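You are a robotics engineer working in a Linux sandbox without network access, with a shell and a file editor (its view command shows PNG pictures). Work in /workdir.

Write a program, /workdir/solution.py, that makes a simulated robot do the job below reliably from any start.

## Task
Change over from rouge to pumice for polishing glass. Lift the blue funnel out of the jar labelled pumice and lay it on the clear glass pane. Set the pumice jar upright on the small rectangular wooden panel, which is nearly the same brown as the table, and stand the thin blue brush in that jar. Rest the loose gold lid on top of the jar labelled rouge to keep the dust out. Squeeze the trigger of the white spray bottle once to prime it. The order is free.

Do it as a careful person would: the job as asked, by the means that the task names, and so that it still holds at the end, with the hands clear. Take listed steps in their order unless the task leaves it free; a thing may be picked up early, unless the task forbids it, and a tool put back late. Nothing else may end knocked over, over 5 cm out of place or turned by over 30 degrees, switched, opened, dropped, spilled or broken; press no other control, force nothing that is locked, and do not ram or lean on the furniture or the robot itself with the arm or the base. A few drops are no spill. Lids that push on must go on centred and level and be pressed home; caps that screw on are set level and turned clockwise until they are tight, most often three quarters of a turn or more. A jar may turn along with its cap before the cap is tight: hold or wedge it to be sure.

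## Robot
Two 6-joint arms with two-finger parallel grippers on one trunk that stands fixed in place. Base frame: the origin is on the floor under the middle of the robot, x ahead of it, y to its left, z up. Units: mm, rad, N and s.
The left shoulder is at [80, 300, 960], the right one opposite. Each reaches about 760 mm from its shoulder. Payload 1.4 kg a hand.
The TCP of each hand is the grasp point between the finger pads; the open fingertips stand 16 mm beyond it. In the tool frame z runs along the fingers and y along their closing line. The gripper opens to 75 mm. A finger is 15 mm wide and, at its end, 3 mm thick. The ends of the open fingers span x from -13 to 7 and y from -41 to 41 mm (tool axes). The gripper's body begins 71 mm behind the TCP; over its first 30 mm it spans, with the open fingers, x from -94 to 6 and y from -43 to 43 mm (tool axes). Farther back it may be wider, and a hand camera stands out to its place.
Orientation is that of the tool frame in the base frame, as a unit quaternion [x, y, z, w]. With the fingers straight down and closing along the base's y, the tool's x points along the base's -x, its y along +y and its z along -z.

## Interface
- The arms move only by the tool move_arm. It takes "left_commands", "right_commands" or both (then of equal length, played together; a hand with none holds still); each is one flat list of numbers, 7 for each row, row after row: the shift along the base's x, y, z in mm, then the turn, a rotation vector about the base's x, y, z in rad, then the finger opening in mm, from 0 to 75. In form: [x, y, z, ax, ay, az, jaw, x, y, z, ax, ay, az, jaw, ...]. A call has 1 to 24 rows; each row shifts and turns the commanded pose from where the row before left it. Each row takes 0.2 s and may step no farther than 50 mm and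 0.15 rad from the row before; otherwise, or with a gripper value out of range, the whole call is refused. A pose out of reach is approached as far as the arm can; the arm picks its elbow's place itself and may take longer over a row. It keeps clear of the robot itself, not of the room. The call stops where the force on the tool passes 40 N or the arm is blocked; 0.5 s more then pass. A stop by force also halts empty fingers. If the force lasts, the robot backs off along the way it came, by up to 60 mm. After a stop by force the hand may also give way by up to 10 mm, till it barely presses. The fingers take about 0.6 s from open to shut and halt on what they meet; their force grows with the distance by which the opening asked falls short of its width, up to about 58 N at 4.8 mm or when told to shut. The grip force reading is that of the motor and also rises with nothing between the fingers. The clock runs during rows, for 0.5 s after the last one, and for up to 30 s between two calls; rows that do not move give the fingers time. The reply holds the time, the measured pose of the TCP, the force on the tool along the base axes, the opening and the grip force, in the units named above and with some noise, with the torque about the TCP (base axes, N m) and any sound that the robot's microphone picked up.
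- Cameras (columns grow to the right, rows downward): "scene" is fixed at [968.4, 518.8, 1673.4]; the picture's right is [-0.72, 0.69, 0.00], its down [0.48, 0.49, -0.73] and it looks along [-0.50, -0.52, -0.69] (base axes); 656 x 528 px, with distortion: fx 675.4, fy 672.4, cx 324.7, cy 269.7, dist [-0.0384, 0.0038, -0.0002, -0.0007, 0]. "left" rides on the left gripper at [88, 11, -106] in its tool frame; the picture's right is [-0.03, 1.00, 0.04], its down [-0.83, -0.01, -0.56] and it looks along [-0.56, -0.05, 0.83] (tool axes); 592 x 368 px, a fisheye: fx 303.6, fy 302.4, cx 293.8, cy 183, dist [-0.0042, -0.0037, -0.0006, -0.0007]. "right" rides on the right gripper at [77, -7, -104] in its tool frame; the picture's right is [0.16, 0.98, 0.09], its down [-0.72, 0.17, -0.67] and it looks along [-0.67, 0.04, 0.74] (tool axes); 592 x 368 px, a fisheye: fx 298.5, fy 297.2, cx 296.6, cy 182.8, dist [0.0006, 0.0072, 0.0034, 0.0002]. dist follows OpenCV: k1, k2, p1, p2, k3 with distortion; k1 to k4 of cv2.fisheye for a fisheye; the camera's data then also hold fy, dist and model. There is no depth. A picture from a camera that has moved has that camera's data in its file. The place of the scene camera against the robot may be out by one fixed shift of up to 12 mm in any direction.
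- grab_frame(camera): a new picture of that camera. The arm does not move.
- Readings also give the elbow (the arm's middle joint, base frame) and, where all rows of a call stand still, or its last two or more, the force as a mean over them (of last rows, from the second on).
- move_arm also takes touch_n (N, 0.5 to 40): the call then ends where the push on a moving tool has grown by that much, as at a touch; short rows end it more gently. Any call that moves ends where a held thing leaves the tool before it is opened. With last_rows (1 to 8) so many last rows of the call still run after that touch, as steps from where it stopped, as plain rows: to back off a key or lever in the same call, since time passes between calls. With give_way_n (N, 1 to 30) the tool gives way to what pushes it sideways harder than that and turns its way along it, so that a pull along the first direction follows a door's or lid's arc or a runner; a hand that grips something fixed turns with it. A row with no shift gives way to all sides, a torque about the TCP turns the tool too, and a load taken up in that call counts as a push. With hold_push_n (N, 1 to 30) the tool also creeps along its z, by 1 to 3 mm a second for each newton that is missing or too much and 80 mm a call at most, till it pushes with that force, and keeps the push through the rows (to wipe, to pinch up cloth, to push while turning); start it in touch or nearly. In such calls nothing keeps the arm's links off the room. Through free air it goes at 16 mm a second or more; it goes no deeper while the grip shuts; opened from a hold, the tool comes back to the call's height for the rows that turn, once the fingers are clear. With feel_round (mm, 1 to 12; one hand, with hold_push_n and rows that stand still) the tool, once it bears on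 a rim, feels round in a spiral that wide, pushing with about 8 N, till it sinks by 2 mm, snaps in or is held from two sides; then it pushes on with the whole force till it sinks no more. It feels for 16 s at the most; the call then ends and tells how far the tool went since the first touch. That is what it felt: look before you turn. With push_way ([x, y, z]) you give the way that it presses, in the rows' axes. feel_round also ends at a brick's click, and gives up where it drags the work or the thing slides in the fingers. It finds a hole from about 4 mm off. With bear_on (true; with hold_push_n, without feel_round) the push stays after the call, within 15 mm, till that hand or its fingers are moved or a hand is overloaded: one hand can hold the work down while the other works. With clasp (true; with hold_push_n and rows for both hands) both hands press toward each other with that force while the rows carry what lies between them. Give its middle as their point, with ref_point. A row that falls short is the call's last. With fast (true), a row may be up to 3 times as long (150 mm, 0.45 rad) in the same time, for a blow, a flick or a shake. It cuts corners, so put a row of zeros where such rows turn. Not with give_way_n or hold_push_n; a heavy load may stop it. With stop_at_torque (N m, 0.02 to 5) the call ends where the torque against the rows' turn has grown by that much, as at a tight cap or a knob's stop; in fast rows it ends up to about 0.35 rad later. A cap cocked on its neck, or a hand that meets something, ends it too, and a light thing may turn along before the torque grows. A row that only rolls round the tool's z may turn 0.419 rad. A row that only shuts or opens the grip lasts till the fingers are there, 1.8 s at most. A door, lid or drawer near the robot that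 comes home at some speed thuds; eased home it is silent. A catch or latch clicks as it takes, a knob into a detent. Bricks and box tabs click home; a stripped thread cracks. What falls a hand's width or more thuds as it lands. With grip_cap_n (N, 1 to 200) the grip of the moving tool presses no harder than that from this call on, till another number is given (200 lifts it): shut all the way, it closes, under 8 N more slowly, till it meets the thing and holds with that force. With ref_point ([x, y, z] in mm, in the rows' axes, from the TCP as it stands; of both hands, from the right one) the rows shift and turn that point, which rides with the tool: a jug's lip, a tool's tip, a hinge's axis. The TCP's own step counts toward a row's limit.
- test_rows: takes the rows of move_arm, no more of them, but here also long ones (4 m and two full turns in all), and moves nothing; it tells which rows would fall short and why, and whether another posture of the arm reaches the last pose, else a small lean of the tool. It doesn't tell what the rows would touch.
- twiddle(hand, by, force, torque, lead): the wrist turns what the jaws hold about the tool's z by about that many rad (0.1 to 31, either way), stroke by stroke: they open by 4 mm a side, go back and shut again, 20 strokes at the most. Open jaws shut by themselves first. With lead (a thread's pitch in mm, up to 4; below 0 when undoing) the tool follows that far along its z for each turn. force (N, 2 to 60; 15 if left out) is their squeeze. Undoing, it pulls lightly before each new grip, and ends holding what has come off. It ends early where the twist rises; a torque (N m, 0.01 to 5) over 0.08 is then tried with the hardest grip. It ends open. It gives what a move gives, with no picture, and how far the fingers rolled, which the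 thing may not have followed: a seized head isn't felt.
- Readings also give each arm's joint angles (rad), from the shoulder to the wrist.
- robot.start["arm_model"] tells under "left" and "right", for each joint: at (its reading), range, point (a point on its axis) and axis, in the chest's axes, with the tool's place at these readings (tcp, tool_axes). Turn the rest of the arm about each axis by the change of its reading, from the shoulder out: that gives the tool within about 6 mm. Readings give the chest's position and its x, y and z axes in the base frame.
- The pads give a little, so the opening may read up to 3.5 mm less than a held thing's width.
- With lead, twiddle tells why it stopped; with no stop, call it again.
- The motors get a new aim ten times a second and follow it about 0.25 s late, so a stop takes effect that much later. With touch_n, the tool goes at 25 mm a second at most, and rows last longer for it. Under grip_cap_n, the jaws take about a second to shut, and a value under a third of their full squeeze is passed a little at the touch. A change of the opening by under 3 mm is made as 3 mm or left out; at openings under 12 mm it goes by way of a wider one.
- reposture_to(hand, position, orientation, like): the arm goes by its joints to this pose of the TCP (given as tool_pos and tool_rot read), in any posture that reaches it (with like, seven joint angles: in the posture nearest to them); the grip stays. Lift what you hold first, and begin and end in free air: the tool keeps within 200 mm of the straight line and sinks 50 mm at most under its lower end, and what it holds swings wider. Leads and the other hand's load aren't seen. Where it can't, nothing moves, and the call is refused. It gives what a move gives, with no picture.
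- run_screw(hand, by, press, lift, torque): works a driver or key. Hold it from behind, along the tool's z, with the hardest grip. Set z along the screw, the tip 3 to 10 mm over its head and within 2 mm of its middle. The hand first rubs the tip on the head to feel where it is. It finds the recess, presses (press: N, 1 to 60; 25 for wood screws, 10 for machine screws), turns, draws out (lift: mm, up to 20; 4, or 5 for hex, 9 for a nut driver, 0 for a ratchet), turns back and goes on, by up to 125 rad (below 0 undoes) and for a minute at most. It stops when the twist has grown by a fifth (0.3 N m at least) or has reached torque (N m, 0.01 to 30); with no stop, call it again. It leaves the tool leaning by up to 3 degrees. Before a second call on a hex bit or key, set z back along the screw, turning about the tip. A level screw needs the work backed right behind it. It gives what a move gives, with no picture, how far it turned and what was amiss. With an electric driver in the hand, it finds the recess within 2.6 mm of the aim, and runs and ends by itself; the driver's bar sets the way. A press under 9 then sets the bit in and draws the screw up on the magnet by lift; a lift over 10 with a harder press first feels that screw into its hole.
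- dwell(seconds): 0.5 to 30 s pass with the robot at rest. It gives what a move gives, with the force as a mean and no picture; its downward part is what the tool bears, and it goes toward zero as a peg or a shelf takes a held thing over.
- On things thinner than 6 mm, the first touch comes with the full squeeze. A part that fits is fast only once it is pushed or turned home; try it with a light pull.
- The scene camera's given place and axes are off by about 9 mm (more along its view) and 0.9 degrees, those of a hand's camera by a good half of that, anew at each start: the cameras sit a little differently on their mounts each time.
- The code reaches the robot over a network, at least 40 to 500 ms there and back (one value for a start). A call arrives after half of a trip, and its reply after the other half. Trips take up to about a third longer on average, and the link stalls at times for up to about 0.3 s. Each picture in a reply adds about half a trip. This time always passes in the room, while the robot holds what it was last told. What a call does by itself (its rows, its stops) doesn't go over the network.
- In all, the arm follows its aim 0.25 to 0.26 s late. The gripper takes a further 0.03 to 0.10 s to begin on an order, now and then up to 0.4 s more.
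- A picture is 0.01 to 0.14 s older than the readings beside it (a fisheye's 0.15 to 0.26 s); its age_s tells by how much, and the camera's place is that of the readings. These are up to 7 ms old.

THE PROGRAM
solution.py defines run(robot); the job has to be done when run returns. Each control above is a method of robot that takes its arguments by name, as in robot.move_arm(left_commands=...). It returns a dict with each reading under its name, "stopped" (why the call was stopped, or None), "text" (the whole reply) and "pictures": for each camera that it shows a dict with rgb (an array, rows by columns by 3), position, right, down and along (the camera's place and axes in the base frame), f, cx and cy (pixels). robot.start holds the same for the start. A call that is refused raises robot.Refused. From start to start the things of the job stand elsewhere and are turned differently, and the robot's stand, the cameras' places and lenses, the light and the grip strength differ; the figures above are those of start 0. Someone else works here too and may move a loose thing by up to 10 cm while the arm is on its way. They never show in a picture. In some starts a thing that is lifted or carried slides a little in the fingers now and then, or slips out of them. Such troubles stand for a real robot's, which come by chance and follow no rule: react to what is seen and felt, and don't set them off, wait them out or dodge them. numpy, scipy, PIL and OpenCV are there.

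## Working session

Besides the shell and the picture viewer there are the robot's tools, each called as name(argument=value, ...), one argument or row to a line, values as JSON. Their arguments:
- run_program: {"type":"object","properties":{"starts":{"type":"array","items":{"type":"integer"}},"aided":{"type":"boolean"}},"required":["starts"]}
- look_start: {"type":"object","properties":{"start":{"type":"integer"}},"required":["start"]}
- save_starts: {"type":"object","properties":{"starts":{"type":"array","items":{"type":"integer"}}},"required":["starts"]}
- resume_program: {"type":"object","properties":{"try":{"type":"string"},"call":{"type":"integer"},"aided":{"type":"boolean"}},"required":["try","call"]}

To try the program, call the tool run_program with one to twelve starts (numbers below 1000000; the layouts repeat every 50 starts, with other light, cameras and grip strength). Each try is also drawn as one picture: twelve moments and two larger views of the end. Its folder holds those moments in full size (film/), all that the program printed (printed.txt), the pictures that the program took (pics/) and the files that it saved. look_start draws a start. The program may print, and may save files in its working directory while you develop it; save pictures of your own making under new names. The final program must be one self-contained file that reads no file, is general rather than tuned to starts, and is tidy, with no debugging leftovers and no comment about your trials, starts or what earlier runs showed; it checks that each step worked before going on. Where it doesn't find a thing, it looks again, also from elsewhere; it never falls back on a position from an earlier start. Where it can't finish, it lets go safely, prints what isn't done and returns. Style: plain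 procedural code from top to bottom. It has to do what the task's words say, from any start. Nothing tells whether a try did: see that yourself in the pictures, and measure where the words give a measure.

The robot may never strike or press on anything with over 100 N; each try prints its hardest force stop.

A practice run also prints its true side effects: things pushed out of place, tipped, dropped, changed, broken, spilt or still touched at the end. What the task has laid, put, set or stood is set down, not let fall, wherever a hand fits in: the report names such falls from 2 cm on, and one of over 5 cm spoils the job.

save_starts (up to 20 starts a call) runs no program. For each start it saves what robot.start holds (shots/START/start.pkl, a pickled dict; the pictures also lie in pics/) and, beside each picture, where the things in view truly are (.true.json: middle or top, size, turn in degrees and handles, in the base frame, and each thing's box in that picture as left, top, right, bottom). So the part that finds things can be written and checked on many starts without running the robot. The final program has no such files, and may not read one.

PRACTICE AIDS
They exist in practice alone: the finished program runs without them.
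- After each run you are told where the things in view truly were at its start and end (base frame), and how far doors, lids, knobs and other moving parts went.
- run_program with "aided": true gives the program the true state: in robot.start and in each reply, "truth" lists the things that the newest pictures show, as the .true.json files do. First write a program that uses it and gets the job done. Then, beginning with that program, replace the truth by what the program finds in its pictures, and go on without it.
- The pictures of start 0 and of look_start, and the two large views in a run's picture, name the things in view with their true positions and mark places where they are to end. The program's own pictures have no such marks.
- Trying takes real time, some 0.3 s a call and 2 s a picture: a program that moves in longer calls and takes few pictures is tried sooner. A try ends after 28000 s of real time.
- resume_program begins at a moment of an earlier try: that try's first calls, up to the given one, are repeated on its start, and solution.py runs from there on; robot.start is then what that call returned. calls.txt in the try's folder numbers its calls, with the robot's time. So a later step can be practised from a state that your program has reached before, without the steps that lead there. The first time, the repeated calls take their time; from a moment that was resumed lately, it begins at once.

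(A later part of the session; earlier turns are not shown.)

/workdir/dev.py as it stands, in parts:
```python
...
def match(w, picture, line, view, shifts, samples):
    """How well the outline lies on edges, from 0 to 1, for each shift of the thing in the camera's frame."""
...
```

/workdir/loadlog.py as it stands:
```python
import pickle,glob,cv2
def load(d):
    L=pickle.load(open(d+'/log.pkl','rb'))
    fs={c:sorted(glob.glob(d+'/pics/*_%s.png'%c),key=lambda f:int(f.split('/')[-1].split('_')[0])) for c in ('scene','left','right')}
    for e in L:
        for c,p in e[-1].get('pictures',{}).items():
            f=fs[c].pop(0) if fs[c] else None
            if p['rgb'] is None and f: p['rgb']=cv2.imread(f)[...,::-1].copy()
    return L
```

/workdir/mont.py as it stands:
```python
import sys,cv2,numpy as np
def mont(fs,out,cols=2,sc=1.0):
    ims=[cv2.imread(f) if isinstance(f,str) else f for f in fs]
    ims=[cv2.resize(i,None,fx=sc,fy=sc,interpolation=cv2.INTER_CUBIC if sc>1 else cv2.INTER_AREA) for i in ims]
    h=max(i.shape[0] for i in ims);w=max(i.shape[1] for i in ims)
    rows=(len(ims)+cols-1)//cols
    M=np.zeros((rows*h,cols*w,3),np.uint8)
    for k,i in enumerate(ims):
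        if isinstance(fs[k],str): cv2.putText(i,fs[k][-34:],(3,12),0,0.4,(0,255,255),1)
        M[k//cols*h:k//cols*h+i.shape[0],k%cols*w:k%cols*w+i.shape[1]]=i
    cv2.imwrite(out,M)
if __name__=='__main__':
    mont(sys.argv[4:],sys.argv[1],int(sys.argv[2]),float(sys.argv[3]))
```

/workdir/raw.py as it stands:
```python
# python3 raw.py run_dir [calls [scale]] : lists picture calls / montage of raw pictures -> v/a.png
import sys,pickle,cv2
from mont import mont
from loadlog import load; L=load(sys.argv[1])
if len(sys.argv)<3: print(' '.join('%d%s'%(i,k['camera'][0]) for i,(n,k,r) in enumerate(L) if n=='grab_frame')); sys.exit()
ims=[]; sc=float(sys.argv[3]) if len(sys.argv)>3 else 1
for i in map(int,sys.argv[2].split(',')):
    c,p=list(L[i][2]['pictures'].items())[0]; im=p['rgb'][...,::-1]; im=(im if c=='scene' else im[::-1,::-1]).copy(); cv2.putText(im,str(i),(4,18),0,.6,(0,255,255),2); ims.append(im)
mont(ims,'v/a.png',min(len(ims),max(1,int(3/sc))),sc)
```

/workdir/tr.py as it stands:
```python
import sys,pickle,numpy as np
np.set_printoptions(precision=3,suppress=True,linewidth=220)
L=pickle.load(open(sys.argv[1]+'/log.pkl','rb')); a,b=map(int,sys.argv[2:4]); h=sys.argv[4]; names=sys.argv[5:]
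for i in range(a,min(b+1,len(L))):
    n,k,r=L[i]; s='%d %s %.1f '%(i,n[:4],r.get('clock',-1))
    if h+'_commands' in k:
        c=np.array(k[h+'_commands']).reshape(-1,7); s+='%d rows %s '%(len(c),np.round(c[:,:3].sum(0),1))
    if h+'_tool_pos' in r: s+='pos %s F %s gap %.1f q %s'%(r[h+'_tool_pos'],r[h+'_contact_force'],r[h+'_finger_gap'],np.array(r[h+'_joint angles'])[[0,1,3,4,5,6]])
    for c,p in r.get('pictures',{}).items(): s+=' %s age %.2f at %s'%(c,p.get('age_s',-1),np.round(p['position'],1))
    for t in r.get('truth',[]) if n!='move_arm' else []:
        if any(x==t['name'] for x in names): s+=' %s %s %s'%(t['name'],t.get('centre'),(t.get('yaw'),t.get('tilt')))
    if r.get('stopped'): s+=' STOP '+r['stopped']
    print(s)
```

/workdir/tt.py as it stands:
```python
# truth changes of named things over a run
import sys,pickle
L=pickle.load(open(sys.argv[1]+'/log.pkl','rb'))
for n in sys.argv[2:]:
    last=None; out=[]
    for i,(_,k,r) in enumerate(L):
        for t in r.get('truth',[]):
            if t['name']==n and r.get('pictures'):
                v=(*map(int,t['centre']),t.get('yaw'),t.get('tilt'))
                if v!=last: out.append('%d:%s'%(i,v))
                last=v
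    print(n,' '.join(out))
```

```bash
cd /workdir; python3 tr.py runs/014_start13 122 160 left "jar of pumice" | cut -c1-200;  sed 's/,\? play \[[^]]*\]//' runs/014_start54/dbg.txt | sed -n '/grip pumice/,/not found/p' | head -12| cut -c1-170; python3 tr.py runs/014_start54 209 221 left "jar of pumice" | cut -c1-200; python3 tr.py runs/014_start54 106 121 left | cut -c1-200; python3 raw.py runs/014_start13 120,122,140,141,149,150 1
```

```text
122 move 231.5 1 rows [ 2.  -1.1  2. ] pos [543.5, 18.0, 971.1] F [-5.4, 4.0, -1.3] gap 74.8 q [ 0.552  0.634  1.161  0.597  1.649 -0.014]
123 grab -1.0  left age 0.23 at [432.6  83.5 992.9] jar of pumice [573.0, 12.0, 920.0] (-90.0, 0)
124 move 233.9 4 rows [ 26.  -15.7 -37.3] pos [569.3, 2.3, 935.3] F [-11.6, 7.0, -2.3] gap 74.8 q [ 0.552  0.784  1.054  0.553  1.651 -0.014]
125 move 236.1 3 rows [0. 0. 0.] pos [570.0, 2.0, 936.1] F [-3.3, 3.1, 0.4] gap 55.6 q [ 0.552  0.784  1.052  0.552  1.648 -0.016]
126 move 237.5 3 rows [ 0.  0. 45.] pos [566.6, 4.2, 967.4] F [-2.2, 1.2, -4.3] gap 55.6 q [ 0.552  0.808  0.866  0.744  1.648 -0.017]
127 move 238.6 1 rows [ 3.7 -2.1 13.4] pos [569.8, 2.5, 976.9] F [-9.2, 6.8, -6.4] gap 55.6 q [ 0.552  0.813  0.833  0.754  1.648 -0.017]
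128 move 243.1 14 rows [ 50.8 267.3 -11.2] pos [625.5, 262.0, 980.5] F [1.1, 0.1, 0.0] gap 36.3 q [ 0.089  0.665  1.077  0.646  1.641 -0.017] STOP stopped in row 14 (left hand): the held thing left th
129 move 244.3 2 rows [0. 0. 0.] pos [625.5, 262.0, 980.5] F [0.4, -0.3, 0.6] gap 36.3 q [ 0.089  0.665  1.077  0.646  1.641 -0.017]
130 move 245.6 1 rows [  0.2   3.2 -13.3] pos [634.0, 261.4, 980.3] F [9.9, -1.2, 5.3] gap 35.2 q [ 0.087  0.654  1.122  0.56   1.637 -0.016]
131 move 246.6 1 rows [ -8.7   3.7 -12.6] pos [633.4, 261.9, 979.0] F [-3.3, -1.3, 2.2] gap 35.2 q [ 0.086  0.654  1.127  0.559  1.635 -0.017]
132 move 247.6 1 rows [ -8.    3.2 -11.4] pos [631.8, 262.4, 978.7] F [2.3, -0.7, 4.9] gap 35.2 q [ 0.087  0.653  1.124  0.569  1.639 -0.017]
133 move 248.6 1 rows [ -6.4   2.7 -11.1] pos [631.1, 262.7, 978.1] F [5.1, -2.2, 8.0] gap 35.2 q [ 0.086  0.653  1.126  0.572  1.639 -0.017]
134 move 249.6 1 rows [ -5.7   2.4 -10.5] pos [631.0, 263.2, 977.4] F [5.2, -2.2, 8.9] gap 35.2 q [ 0.086  0.654  1.124  0.574  1.641 -0.017]
135 move 250.6 1 rows [-5.6  1.9 -9.9] pos [630.9, 263.1, 976.5] F [2.8, -1.3, 9.2] gap 35.2 q [ 0.086  0.656  1.122  0.578  1.641 -0.017]
136 move 251.6 1 rows [-5.4  2.  -9. ] pos [630.5, 263.0, 975.7] F [0.2, -1.6, 11.4] gap 35.2 q [ 0.086  0.658  1.122  0.579  1.641 -0.017]
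137 move 252.6 1 rows [-5.   2.1 -8.2] pos [630.0, 263.4, 974.6] F [0.6, -2.3, 11.4] gap 35.2 q [ 0.086  0.66   1.121  0.583  1.641 -0.017]
138 move 253.6 1 rows [-4.5  1.7 -7.1] pos [629.8, 263.4, 974.1] F [0.4, -1.3, 13.8] gap 35.2 q [ 0.086  0.661  1.119  0.585  1.642 -0.017]
139 move 254.5 1 rows [-4.3  1.7 -6.6] pos [631.7, 264.2, 973.5] F [3.2, -1.7, 14.7] gap 35.1 q [ 0.086  0.665  1.117  0.579  1.646 -0.017]
140 grab -1.0  left age 0.22 at [502.4 272.9 990.8] jar of pumice [615.0, 261.0, 933.0] (-66.0, 10)
141 grab -1.0  scene age 0.09 at [ 212.8 -639.  1549.8] jar of pumice [615.0, 261.0, 933.0] (-66.0, 10)
142 grab -1.0  right age 0.17 at [ 143.7 -358.3 1174.6] jar of pumice [615.0, 261.0, 933.0] (-66.0, 10)
143 move 258.4 1 rows [-6.2  1.1 -6. ] pos [632.2, 265.0, 973.1] F [-0.4, -2.5, 13.8] gap 34.9 q [ 0.086  0.665  1.122  0.572  1.651 -0.019]
144 move 259.6 1 rows [-6.9 -0.  -5.5] pos [632.1, 264.9, 972.2] F [-1.0, -2.6, 14.6] gap 34.9 q [ 0.087  0.66   1.134  0.559  1.651 -0.026]
145 move 260.5 1 rows [-6.9  0.1 -4.6] pos [631.9, 265.1, 971.8] F [2.6, -2.2, 16.7] gap 34.9 q [ 0.086  0.661  1.134  0.56   1.651 -0.026]
146 move 261.5 1 rows [-6.6 -0.1 -4.2] pos [630.2, 266.0, 971.6] F [-1.3, -2.8, 15.6] gap 34.8 q [ 0.084  0.661  1.129  0.574  1.649 -0.026]
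147 move 262.5 1 rows [-4.9 -1.  -4.1] pos [628.6, 266.7, 969.9] F [0.7, -3.0, 16.4] gap 34.8 q [ 0.082  0.663  1.127  0.583  1.644 -0.026]
148 move 263.5 1 rows [-3.2 -1.6 -2.5] pos [627.9, 266.5, 968.8] F [1.1, -1.6, 18.5] gap 34.6 q [ 0.082  0.667  1.124  0.592  1.646 -0.026]
149 grab -1.0  left age 0.22 at [499.3 276.2 989. ] jar of pumice [613.0, 264.0, 933.0] (-68.0, 11)
150 grab -1.0  scene age 0.10 at [ 212.8 -639.  1549.8] jar of pumice [613.0, 264.0, 933.0] (-68.0, 11)
151 grab -1.0  right age 0.18 at [ 143.7 -358.3 1174.6] jar of pumice [613.0, 264.0, 933.0] (-68.0, 11)
152 move 268.8 1 rows [-2.7 -2.  -2.8] pos [627.6, 266.6, 968.6] F [1.9, -1.9, 19.9] gap 34.6 q [ 0.082  0.663  1.131  0.585  1.646 -0.026]
153 move 270.1 1 rows [ -2.3  -1.8 -13.2] pos [622.1, 272.0, 940.2] F [3.7, -0.3, 1.7] gap 14.8 q [ 0.077  0.693  1.168  0.574  1.658 -0.026] STOP stopped in row 1 (left hand): the held thing left the
154 move 271.3 2 rows [0. 0. 0.] pos [612.3, 273.5, 934.6] F [-5.4, 0.5, -0.7] gap 0.0 q [ 0.077  0.693  1.168  0.621  1.66  -0.026]
155 move 273.1 3 rows [0. 0. 0.] pos [612.8, 274.6, 935.1] F [6.0, -0.5, 1.4] gap 75.0 q [ 0.075  0.693  1.164  0.621  1.66  -0.024]
156 move 275.1 6 rows [-34.9  -0.2  78.7] pos [578.8, 275.3, 1000.4] F [-4.9, 1.5, -3.9] gap 75.0 q [ 0.079  0.565  1.103  0.831  1.66  -0.024]
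157 move 276.1 1 rows [-0.6 -0.2 13.1] pos [579.1, 274.7, 1015.4] F [-3.7, 1.0, -2.9] gap 75.0 q [ 0.079  0.562  1.056  0.867  1.66  -0.024]
158 move 281.7 24 rows [-299.4  148.7   92.2] pos [281.5, 422.7, 1116.1] F [1.0, -1.8, -1.0] gap 75.0 q [-0.499 -0.195  1.457  1.41   1.574 -0.024]
159 move 283.3 4 rows [-38.3  -4.5   2.2] pos [242.8, 418.4, 1118.7] F [1.5, 0.5, 2.2] gap 75.0 q [-0.576 -0.288  1.504  1.48   1.562 -0.03 ]
160 grab -1.0  scene age 0.08 at [ 212.8 -639.  1549.8] jar of pumice [501.0, 201.0, 909.0] (-49.0, 90)
204 grip pumice jar 1.33 left [-0.39 0.63 1.2 0.30 -0.02 -0.01] None
      saw PUMICE JAR 0.32 [601.4 68.9 -0.02]
      saw PUMICE JAR 0.25 [602.1 68.5 -0.01]
213 shut pumice jar 53.80
215 trouble the left arm stopped: stopped in row 2 (left hand): the held thing left the tool; the commanded pose is now the measured one
223 found pumice jar 0 [610.3 66.6 0.00]
232 found pumice jar 0 [610.3 66.6 0.00]
257 found pumice jar 0 [610.3 66.6 0.00]
257 trouble the pumice jar is not found
209 move 317.3 1 rows [-1.9 -0.8 -4.8] pos [570.9, 84.5, 948.5] F [1.0, -0.5, 1.5] gap 75.0 q [0.393 0.475 1.63  0.073 1.553 0.016]
210 grab -1.0  left age 0.18 at [453.4 141.7 941.5] jar of pumice [599.0, 71.0, 928.0] (-93.0, 0)
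211 move 319.2 3 rows [ 37.2 -14.4 -25.2] pos [605.8, 70.0, 919.5] F [-7.0, 3.4, 0.3] gap 75.0 q [0.393 0.656 1.452 0.082 1.555 0.016]
212 move 320.1 1 rows [ 1.9 -1.   4.1] pos [608.2, 68.9, 922.1] F [-6.6, 2.5, -1.4] gap 75.0 q [0.396 0.661 1.438 0.086 1.564 0.016]
213 move 321.9 3 rows [0. 0. 0.] pos [608.9, 69.2, 922.6] F [-2.6, 1.9, 0.7] gap 53.8 q [0.394 0.661 1.436 0.086 1.564 0.016]
214 move 323.2 3 rows [ 0. -0. 45.] pos [603.5, 72.8, 937.9] F [1.2, -0.2, -5.6] gap 53.8 q [0.393 0.66  1.332 0.26  1.564 0.016]
215 move 326.0 2 rows [ 4.8 -3.4 30.2] pos [614.8, 67.6, 986.2] F [-0.7, 0.8, 0.3] gap 0.0 q [0.394 0.607 1.304 0.222 1.564 0.016] STOP stopped in row 2 (left hand): the held thing left the tool; the 
216 move 327.1 2 rows [0. 0. 0.] pos [614.9, 67.8, 986.3] F [0.6, 0.2, -1.1] gap 0.0 q [0.393 0.607 1.304 0.222 1.562 0.016]
217 move 329.1 3 rows [0. 0. 0.] pos [614.8, 67.6, 986.3] F [1.3, -1.2, 0.6] gap 74.8 q [0.393 0.607 1.304 0.222 1.564 0.016]
218 move 330.8 5 rows [-47.8  20.2  60. ] pos [571.2, 85.6, 1044.6] F [6.0, -2.1, 2.7] gap 74.8 q [0.393 0.394 1.395 0.34  1.562 0.016]
219 move 336.3 24 rows [-228.8  316.9   71.9] pos [339.8, 405.7, 1117.9] F [5.1, 0.4, 5.8] gap 74.8 q [-0.36  -0.157  1.47   1.232  1.573  0.005]
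220 move 338.4 7 rows [-89.2  11.2   8.1] pos [250.5, 415.1, 1126.2] F [1.0, -0.9, -0.1] gap 74.8 q [-0.539 -0.298  1.489  1.459  1.58   0.009]
221 grab -1.0  scene age 0.07 at [ 258.8  482.9 1764.2] jar of pumice [665.0, 51.0, 917.0] (-106.0, 90)
106 move 191.4 24 rows [146.5  10.9  15.2] pos [748.5, 84.0, 1110.7] F [-15.4, 4.4, -5.2] gap 15.5 q [0.3   1.011 0.51  0.124 1.562 0.016]
107 move 193.3 6 rows [ 26.8  -8.3 -80.2] pos [776.6, 74.1, 1029.5] F [4.5, -2.0, 2.3] gap 15.5 q [ 0.304  1.185  0.499 -0.04   1.564  0.016]
108 grab -1.0  left age 0.18 at [674.7 113.4 957. ]
109 grab -1.0  scene age 0.07 at [ 258.8  482.9 1764.2]
110 grab -1.0  right age 0.17 at [ 141.1 -361.1 1178.3]
111 move 196.0 1 rows [ -0.3   2.6 -13.6] pos [777.3, 76.1, 999.2] F [5.3, -1.3, -1.0] gap 15.5 q [ 0.3    1.173  0.639 -0.159  1.56   0.016]
112 move 197.0 2 rows [-1.   0.2 16.1] pos [776.5, 76.7, 1007.5] F [2.3, -0.9, -1.8] gap 15.5 q [ 0.3    1.162  0.63  -0.141  1.566  0.019]
113 move 197.9 1 rows [-0.3 -0.4  7.8] pos [775.9, 76.8, 1016.7] F [3.4, -1.6, -2.2] gap 15.5 q [ 0.3    1.15   0.627 -0.141  1.566  0.017]
114 move 199.1 1 rows [ 1.5 -0.7 -2.5] pos [776.6, 76.3, 1027.1] F [10.1, -4.2, -0.1] gap 15.5 q [ 0.3    1.15   0.604 -0.136  1.566  0.017]
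115 move 199.9 1 rows [ 1.2 -0.4 -2.5] pos [776.7, 76.4, 1026.6] F [-1.1, -0.4, 0.5] gap 15.5 q [ 0.3    1.15   0.604 -0.136  1.566  0.017]
116 move 200.8 1 rows [ 1.1 -0.4 -2.5] pos [776.7, 75.8, 1026.8] F [-9.8, 3.0, -0.9] gap 15.5 q [ 0.302  1.15   0.604 -0.138  1.566  0.017]
117 move 201.7 1 rows [ 1.1 -0.1 -2.5] pos [777.7, 75.7, 1028.4] F [-17.7, 4.8, -1.3] gap 15.5 q [ 0.3    1.157  0.592 -0.14   1.566  0.017]
118 move 202.6 1 rows [ 0.5 -0.  -2.5] pos [778.4, 76.3, 1029.8] F [1.9, -0.6, 1.2] gap 15.5 q [ 0.3    1.157  0.593 -0.15   1.566  0.017]
119 move 203.4 1 rows [ 0.2 -0.4 -2.5] pos [778.4, 76.1, 1029.8] F [1.2, -0.8, 1.9] gap 15.5 q [ 0.3    1.159  0.593 -0.152  1.566  0.017]
120 move 204.3 1 rows [ 0.2 -0.3 -2.5] pos [778.9, 76.0, 1026.6] F [-2.0, 0.2, 1.5] gap 15.5 q [ 0.3    1.162  0.595 -0.155  1.566  0.017]
121 move 205.3 2 rows [0. 0. 0.] pos [778.9, 76.0, 1026.6] F [-2.4, -0.8, 1.9] gap 15.5 q [ 0.3    1.162  0.595 -0.155  1.566  0.017]Traceback (most recent call last):
  File "/workdir/raw.py", line 8, in <module>
    c,p=list(L[i][2]['pictures'].items())[0]; im=p['rgb'][...,::-1]; im=(im if c=='scene' else im[::-1,::-1]).copy(); cv2.putText(im,str(i),(4,18),0,.6,(0,255,255),2); ims.append(im)
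        ~~~~~~~~~~~~~~~~~~~~~~~~~~~~~~~~~^^^
IndexError: list index out of range
```

View /workdir/v/a.png

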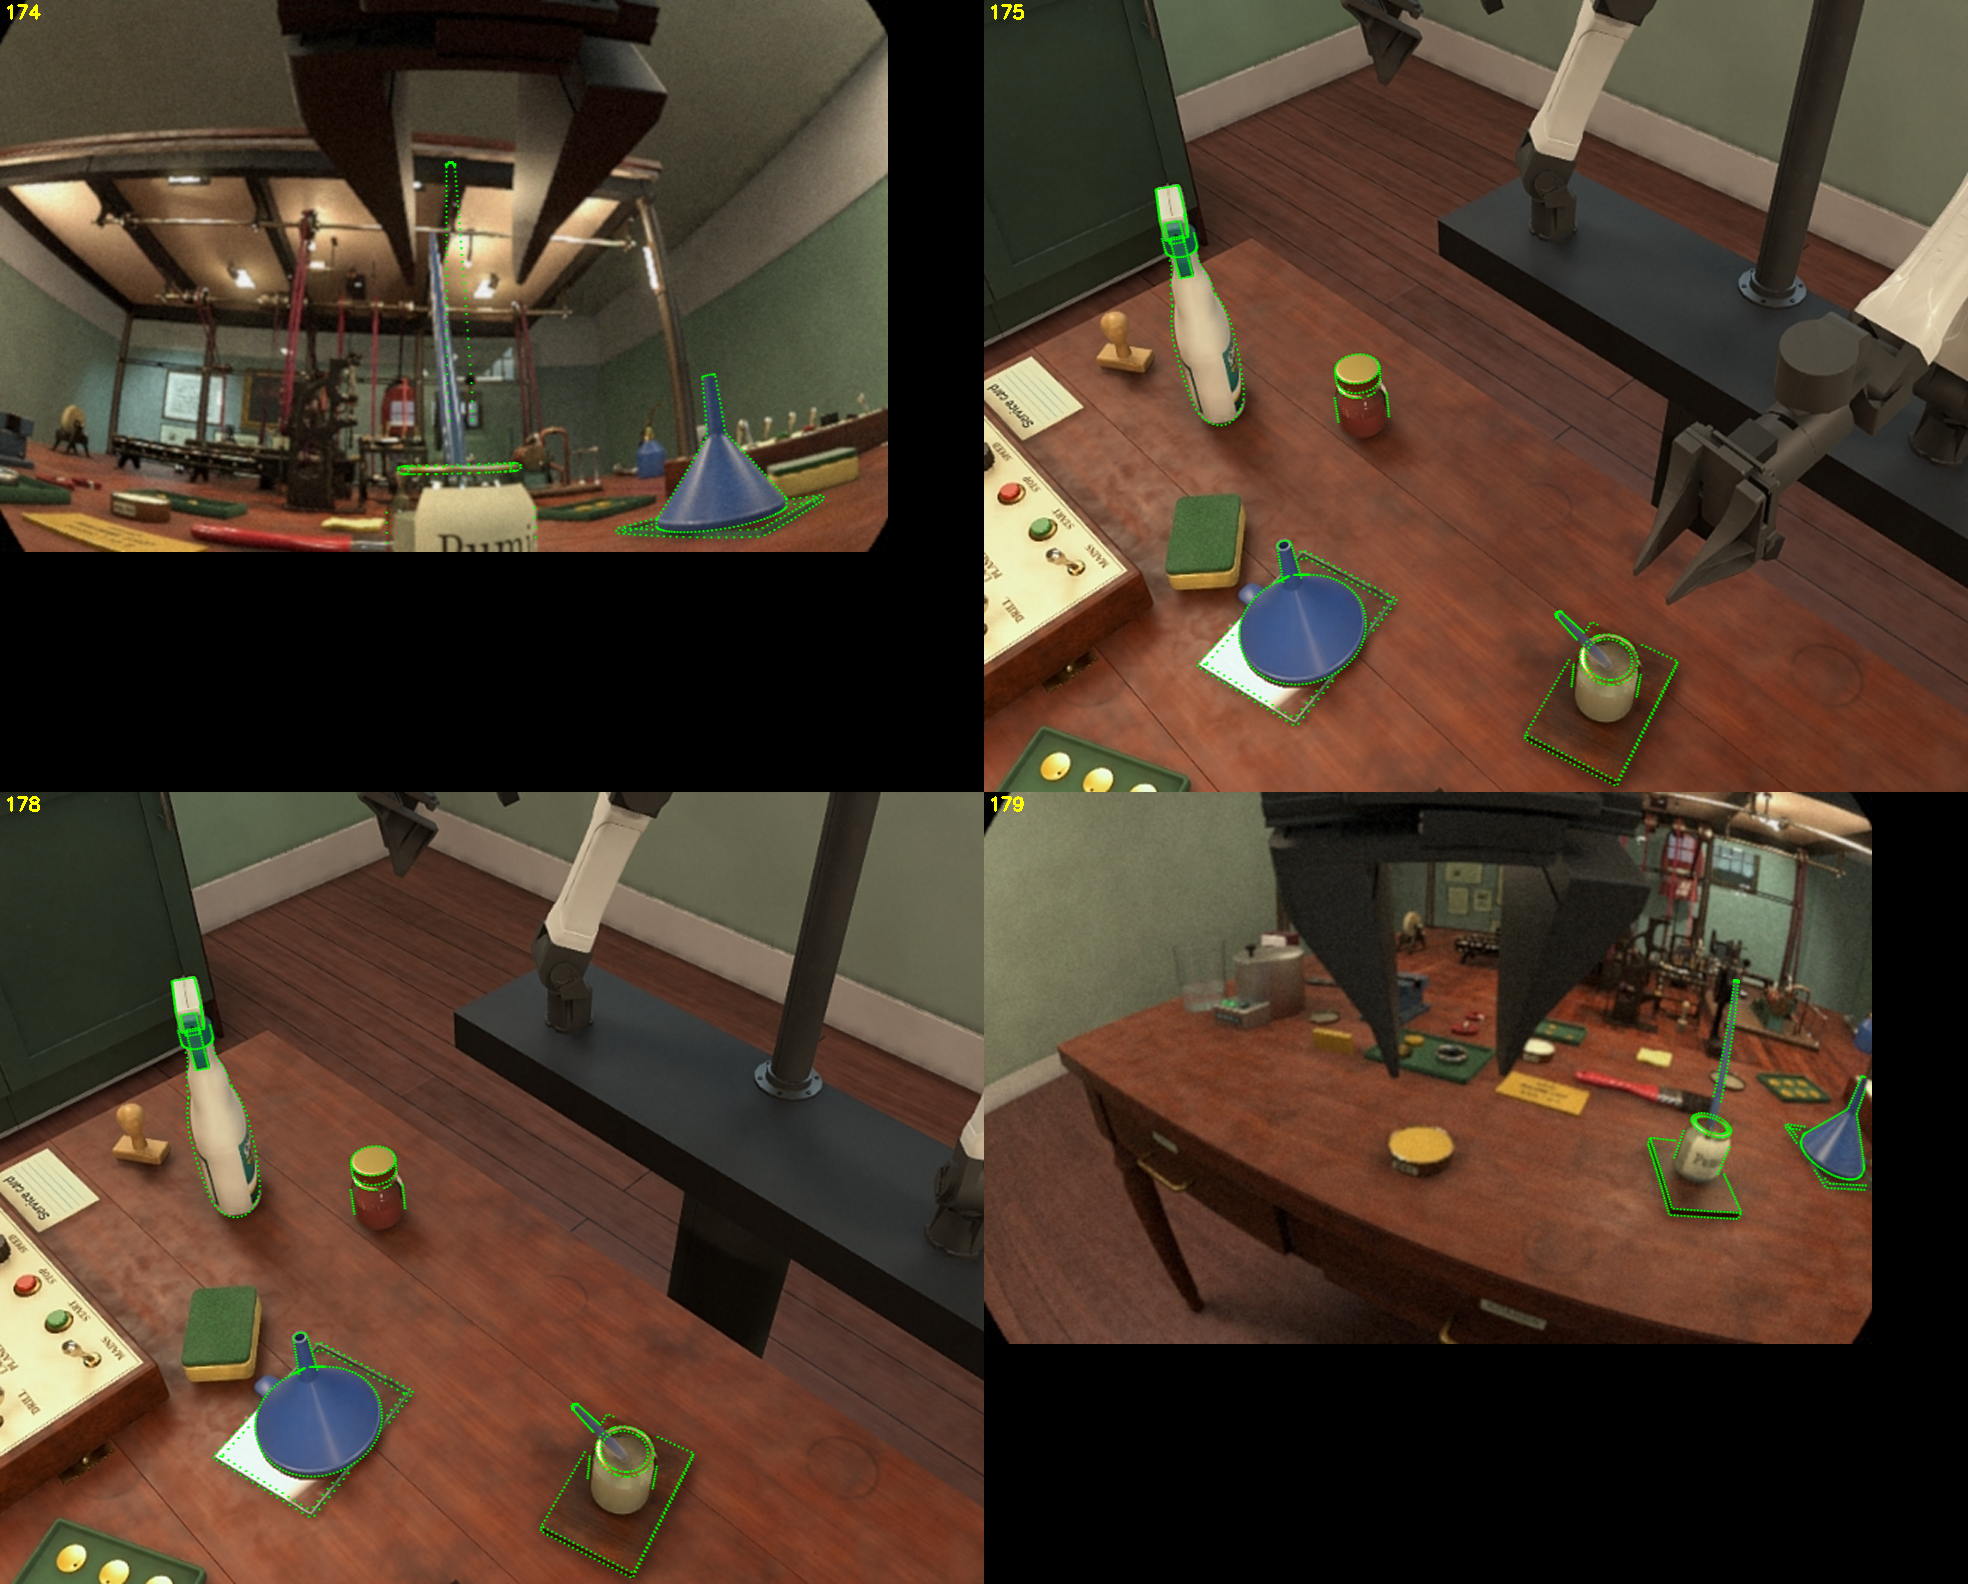

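```bash
cd /workdir; export OMP_NUM_THREADS=1; cat > lag.py <<'E'
import sys,glob,pickle,re,numpy as np
np.set_printoptions(precision=0,suppress=True,linewidth=200)
free=[];end=[]
for d in sorted(sum([glob.glob('runs/%s_*'%a) for a in sys.argv[1:]],[])):
    L=pickle.load(open(d+'/log.pkl','rb')); aim={h:np.array(L[0][2][h+'_tool_pos']) for h in('left','right')}; lag={}
    for i,(n,k,r) in enumerate(L):
        for h in aim:
            if h+'_commands' in k:
                aim[h]=aim[h]+np.reshape(k[h+'_commands'],(-1,7))[:,:3].sum(0)
                if r['stopped']: aim[h]=np.array(r[h+'_tool_pos'])
                lag[i]=r[h+'_tool_pos']-aim[h]
    big=[(i,v) for i,v in lag.items() if np.linalg.norm(v)>27]
    print(d[5:],'max %.0f'%max(np.linalg.norm(v) for v in lag.values()),len(big),big[:2],big[-1:] if len(big)>2 else '')
    for l in open(d+'/dbg.txt'):
        m=re.match(r' *(\d+) lower \[(.*)\]',l)
        if m:
            i=int(m[1]); hs=np.array(m[2].split(),float); ls=[lag.get(j,[0,0,np.nan])[2] for j in range(i-len(hs)+1,i+1)]
            free+=[x for x,h in zip(ls,hs) if h>hs[-1]+3]; end.append(ls[-1])
print('free',np.nanpercentile(free,[0,5,50,95,99,100]),'end',np.percentile(end,[0,5,25,50,95,100]))
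E
python3 lag.py 013 014; sed 's/,\? play \[[^]]*\]//' runs/014_start15/dbg.txt | sed -n '/grip brush/,$p' | grep -v "no hand\|inf" | head -40| cut -c1-170; python3 tt.py runs/014_start15 "art brush"
```

```text
013_start10 max 28 1 [(139, array([ -5.,   6., -27.]))] 
013_start11 max 27 0 [] 
013_start3 max 28 2 [(152, array([ -9.,   2., -26.])), (153, array([ -7.,   3., -27.]))] 
013_start6 max 25 0 [] 
013_start8 max 26 0 [] 
013_start9 max 26 0 [] 
014_start12 max 27 1 [(156, array([ -7.,   2., -26.]))] 
014_start13 max 151 16 [(131, array([16., -7., 24.])), (132, array([ 23., -10.,  35.]))] [(152, array([ 93., -17., 117.]))]
014_start14 max 25 0 [] 
014_start15 max 24 0 [] 
014_start16 max 28 1 [(144, array([-12.,  -1., -25.]))] 
014_start17 max 30 2 [(161, array([ -7.,   3., -26.])), (162, array([ -8.,   2., -29.]))] 
014_start18 max 28 2 [(141, array([ -8.,   4., -26.])), (142, array([ -8.,   4., -27.]))] 
014_start19 max 25 0 [] 
014_start51 max 28 1 [(122, array([ -5.,   6., -26.]))] 
014_start54 max 28 1 [(214, array([ -6.,   4., -28.]))] 
free [-25. -10.   3.   7.   9.  10.] end [-19.   1.   3.   6.  14.  25.]
289 grip brush 0.73 left [-0.12 0.60 1.1 1.2 0.06 -0.36] None
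      saw BRUSH 0.32 [488.5 253.5 4.3]
      saw BRUSH 0.26 [488.8 253.8 4.3]
303 lower [13.1 10.2 7.9 5.3 2.7 -0.19 -0.41 -0.52 -0.72]
304 shut brush 7.00
306 line up brush [71.4 184.4 152.3 0.30 -1.3 0.08]
      saw BRUSH 0.16 [1.2 0.21 13.0], PUMICE JAR 0.00 [544.4 434.4 9.8]
      saw BRUSH 0.36 [3.1 0.23 12.1], PUMICE JAR 0.26 [544.4 434.5 9.9]
311 line up brush [-1.7 3.0 -5.7 0.01 -0.02 0.00]
      saw BRUSH 0.16 [2.9 0.27 12.8], PUMICE JAR 0.00 [544.4 434.5 9.9]
      saw BRUSH 0.36 [2.8 0.28 12.2], PUMICE JAR 0.25 [544.5 434.6 10.0]
317 line up brush [0.93 0.15 0.98 0.01 -0.00 -0.00]
324 lower [9.9 7.3 5.5 3.0 0.18 -0.41]
324 seated brush -0.41
      saw BRUSH -0.12 [573.9 453.9 114.0] MOVED 0.30
332 in place brush [-14.1 43.6 -2.2] 0.45
332 trouble the brush is not in its place
332 in place pumice jar [-0.15 0.98 -0.11] 0.01
332 grip brush 1.50 left [0.46 0.57 0.95 0.96 -0.69 0.64] None
      saw BRUSH -0.08 [573.5 439.8 114.2] MOVED 0.29
334 in place pumice jar [-0.08 2.0 -0.35] 0.01
334 in place brush [41.1 -40.5 -2.2] 0.44
      saw brush -0.17 MOVED 0.30 [573.7 454.2 984.6]
338 in place lid [0.04 1.5 1.6] 0.02
338 in place funnel [2.2 -2.5 0.59] 0.01
338 in place brush [-14.2 43.1 -2.1] 0.45
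338 grip brush 1.51 left [0.46 0.58 0.94 0.97 -0.69 0.64] None
      saw BRUSH -0.09 [574.7 439.4 114.6] MOVED 0.27
340 in place pumice jar [0.09 2.3 -0.36] 0.01
340 in place brush [42.1 -40.7 -2.1] 0.43
      saw brush -0.17 MOVED 0.30 [573.6 454.2 984.6]
344 in place lid [-0.01 1.5 1.5] 0.02
344 in place brush [-14.4 42.9 -2.1] 0.45
344 grip brush 1.51 left [0.46 0.58 0.94 0.97 -0.69 0.64] None
      saw BRUSH -0.08 [588.4 432.1 114.9] MOVED 0.27
346 grip brush 1.28 left [0.23 0.50 1.0 0.84 0.04 -0.12] None
      saw BRUSH 0.24 [575.1 439.9 115.2]
348 grip brush 1.25 left [0.26 0.46 1.1 0.82 -0.01 -0.07] None
      saw BRUSH 0.23 [575.2 440.5 115.3]
      saw BRUSH 0.23 [575.4 440.4 115.3]
art brush 0:(489, 248, 876, 10.0, 0) 309:(571, 433, 1090, 17.0, 76) 315:(569, 436, 1084, 17.0, 77) 330:(573, 435, 987, 14.0, 63) 365:(565, 436, 1090, 15.0, 76) 369:(569, 436, 1085, 18.0, 77) 386:(570, 437, 987, 16.0, 62)
```

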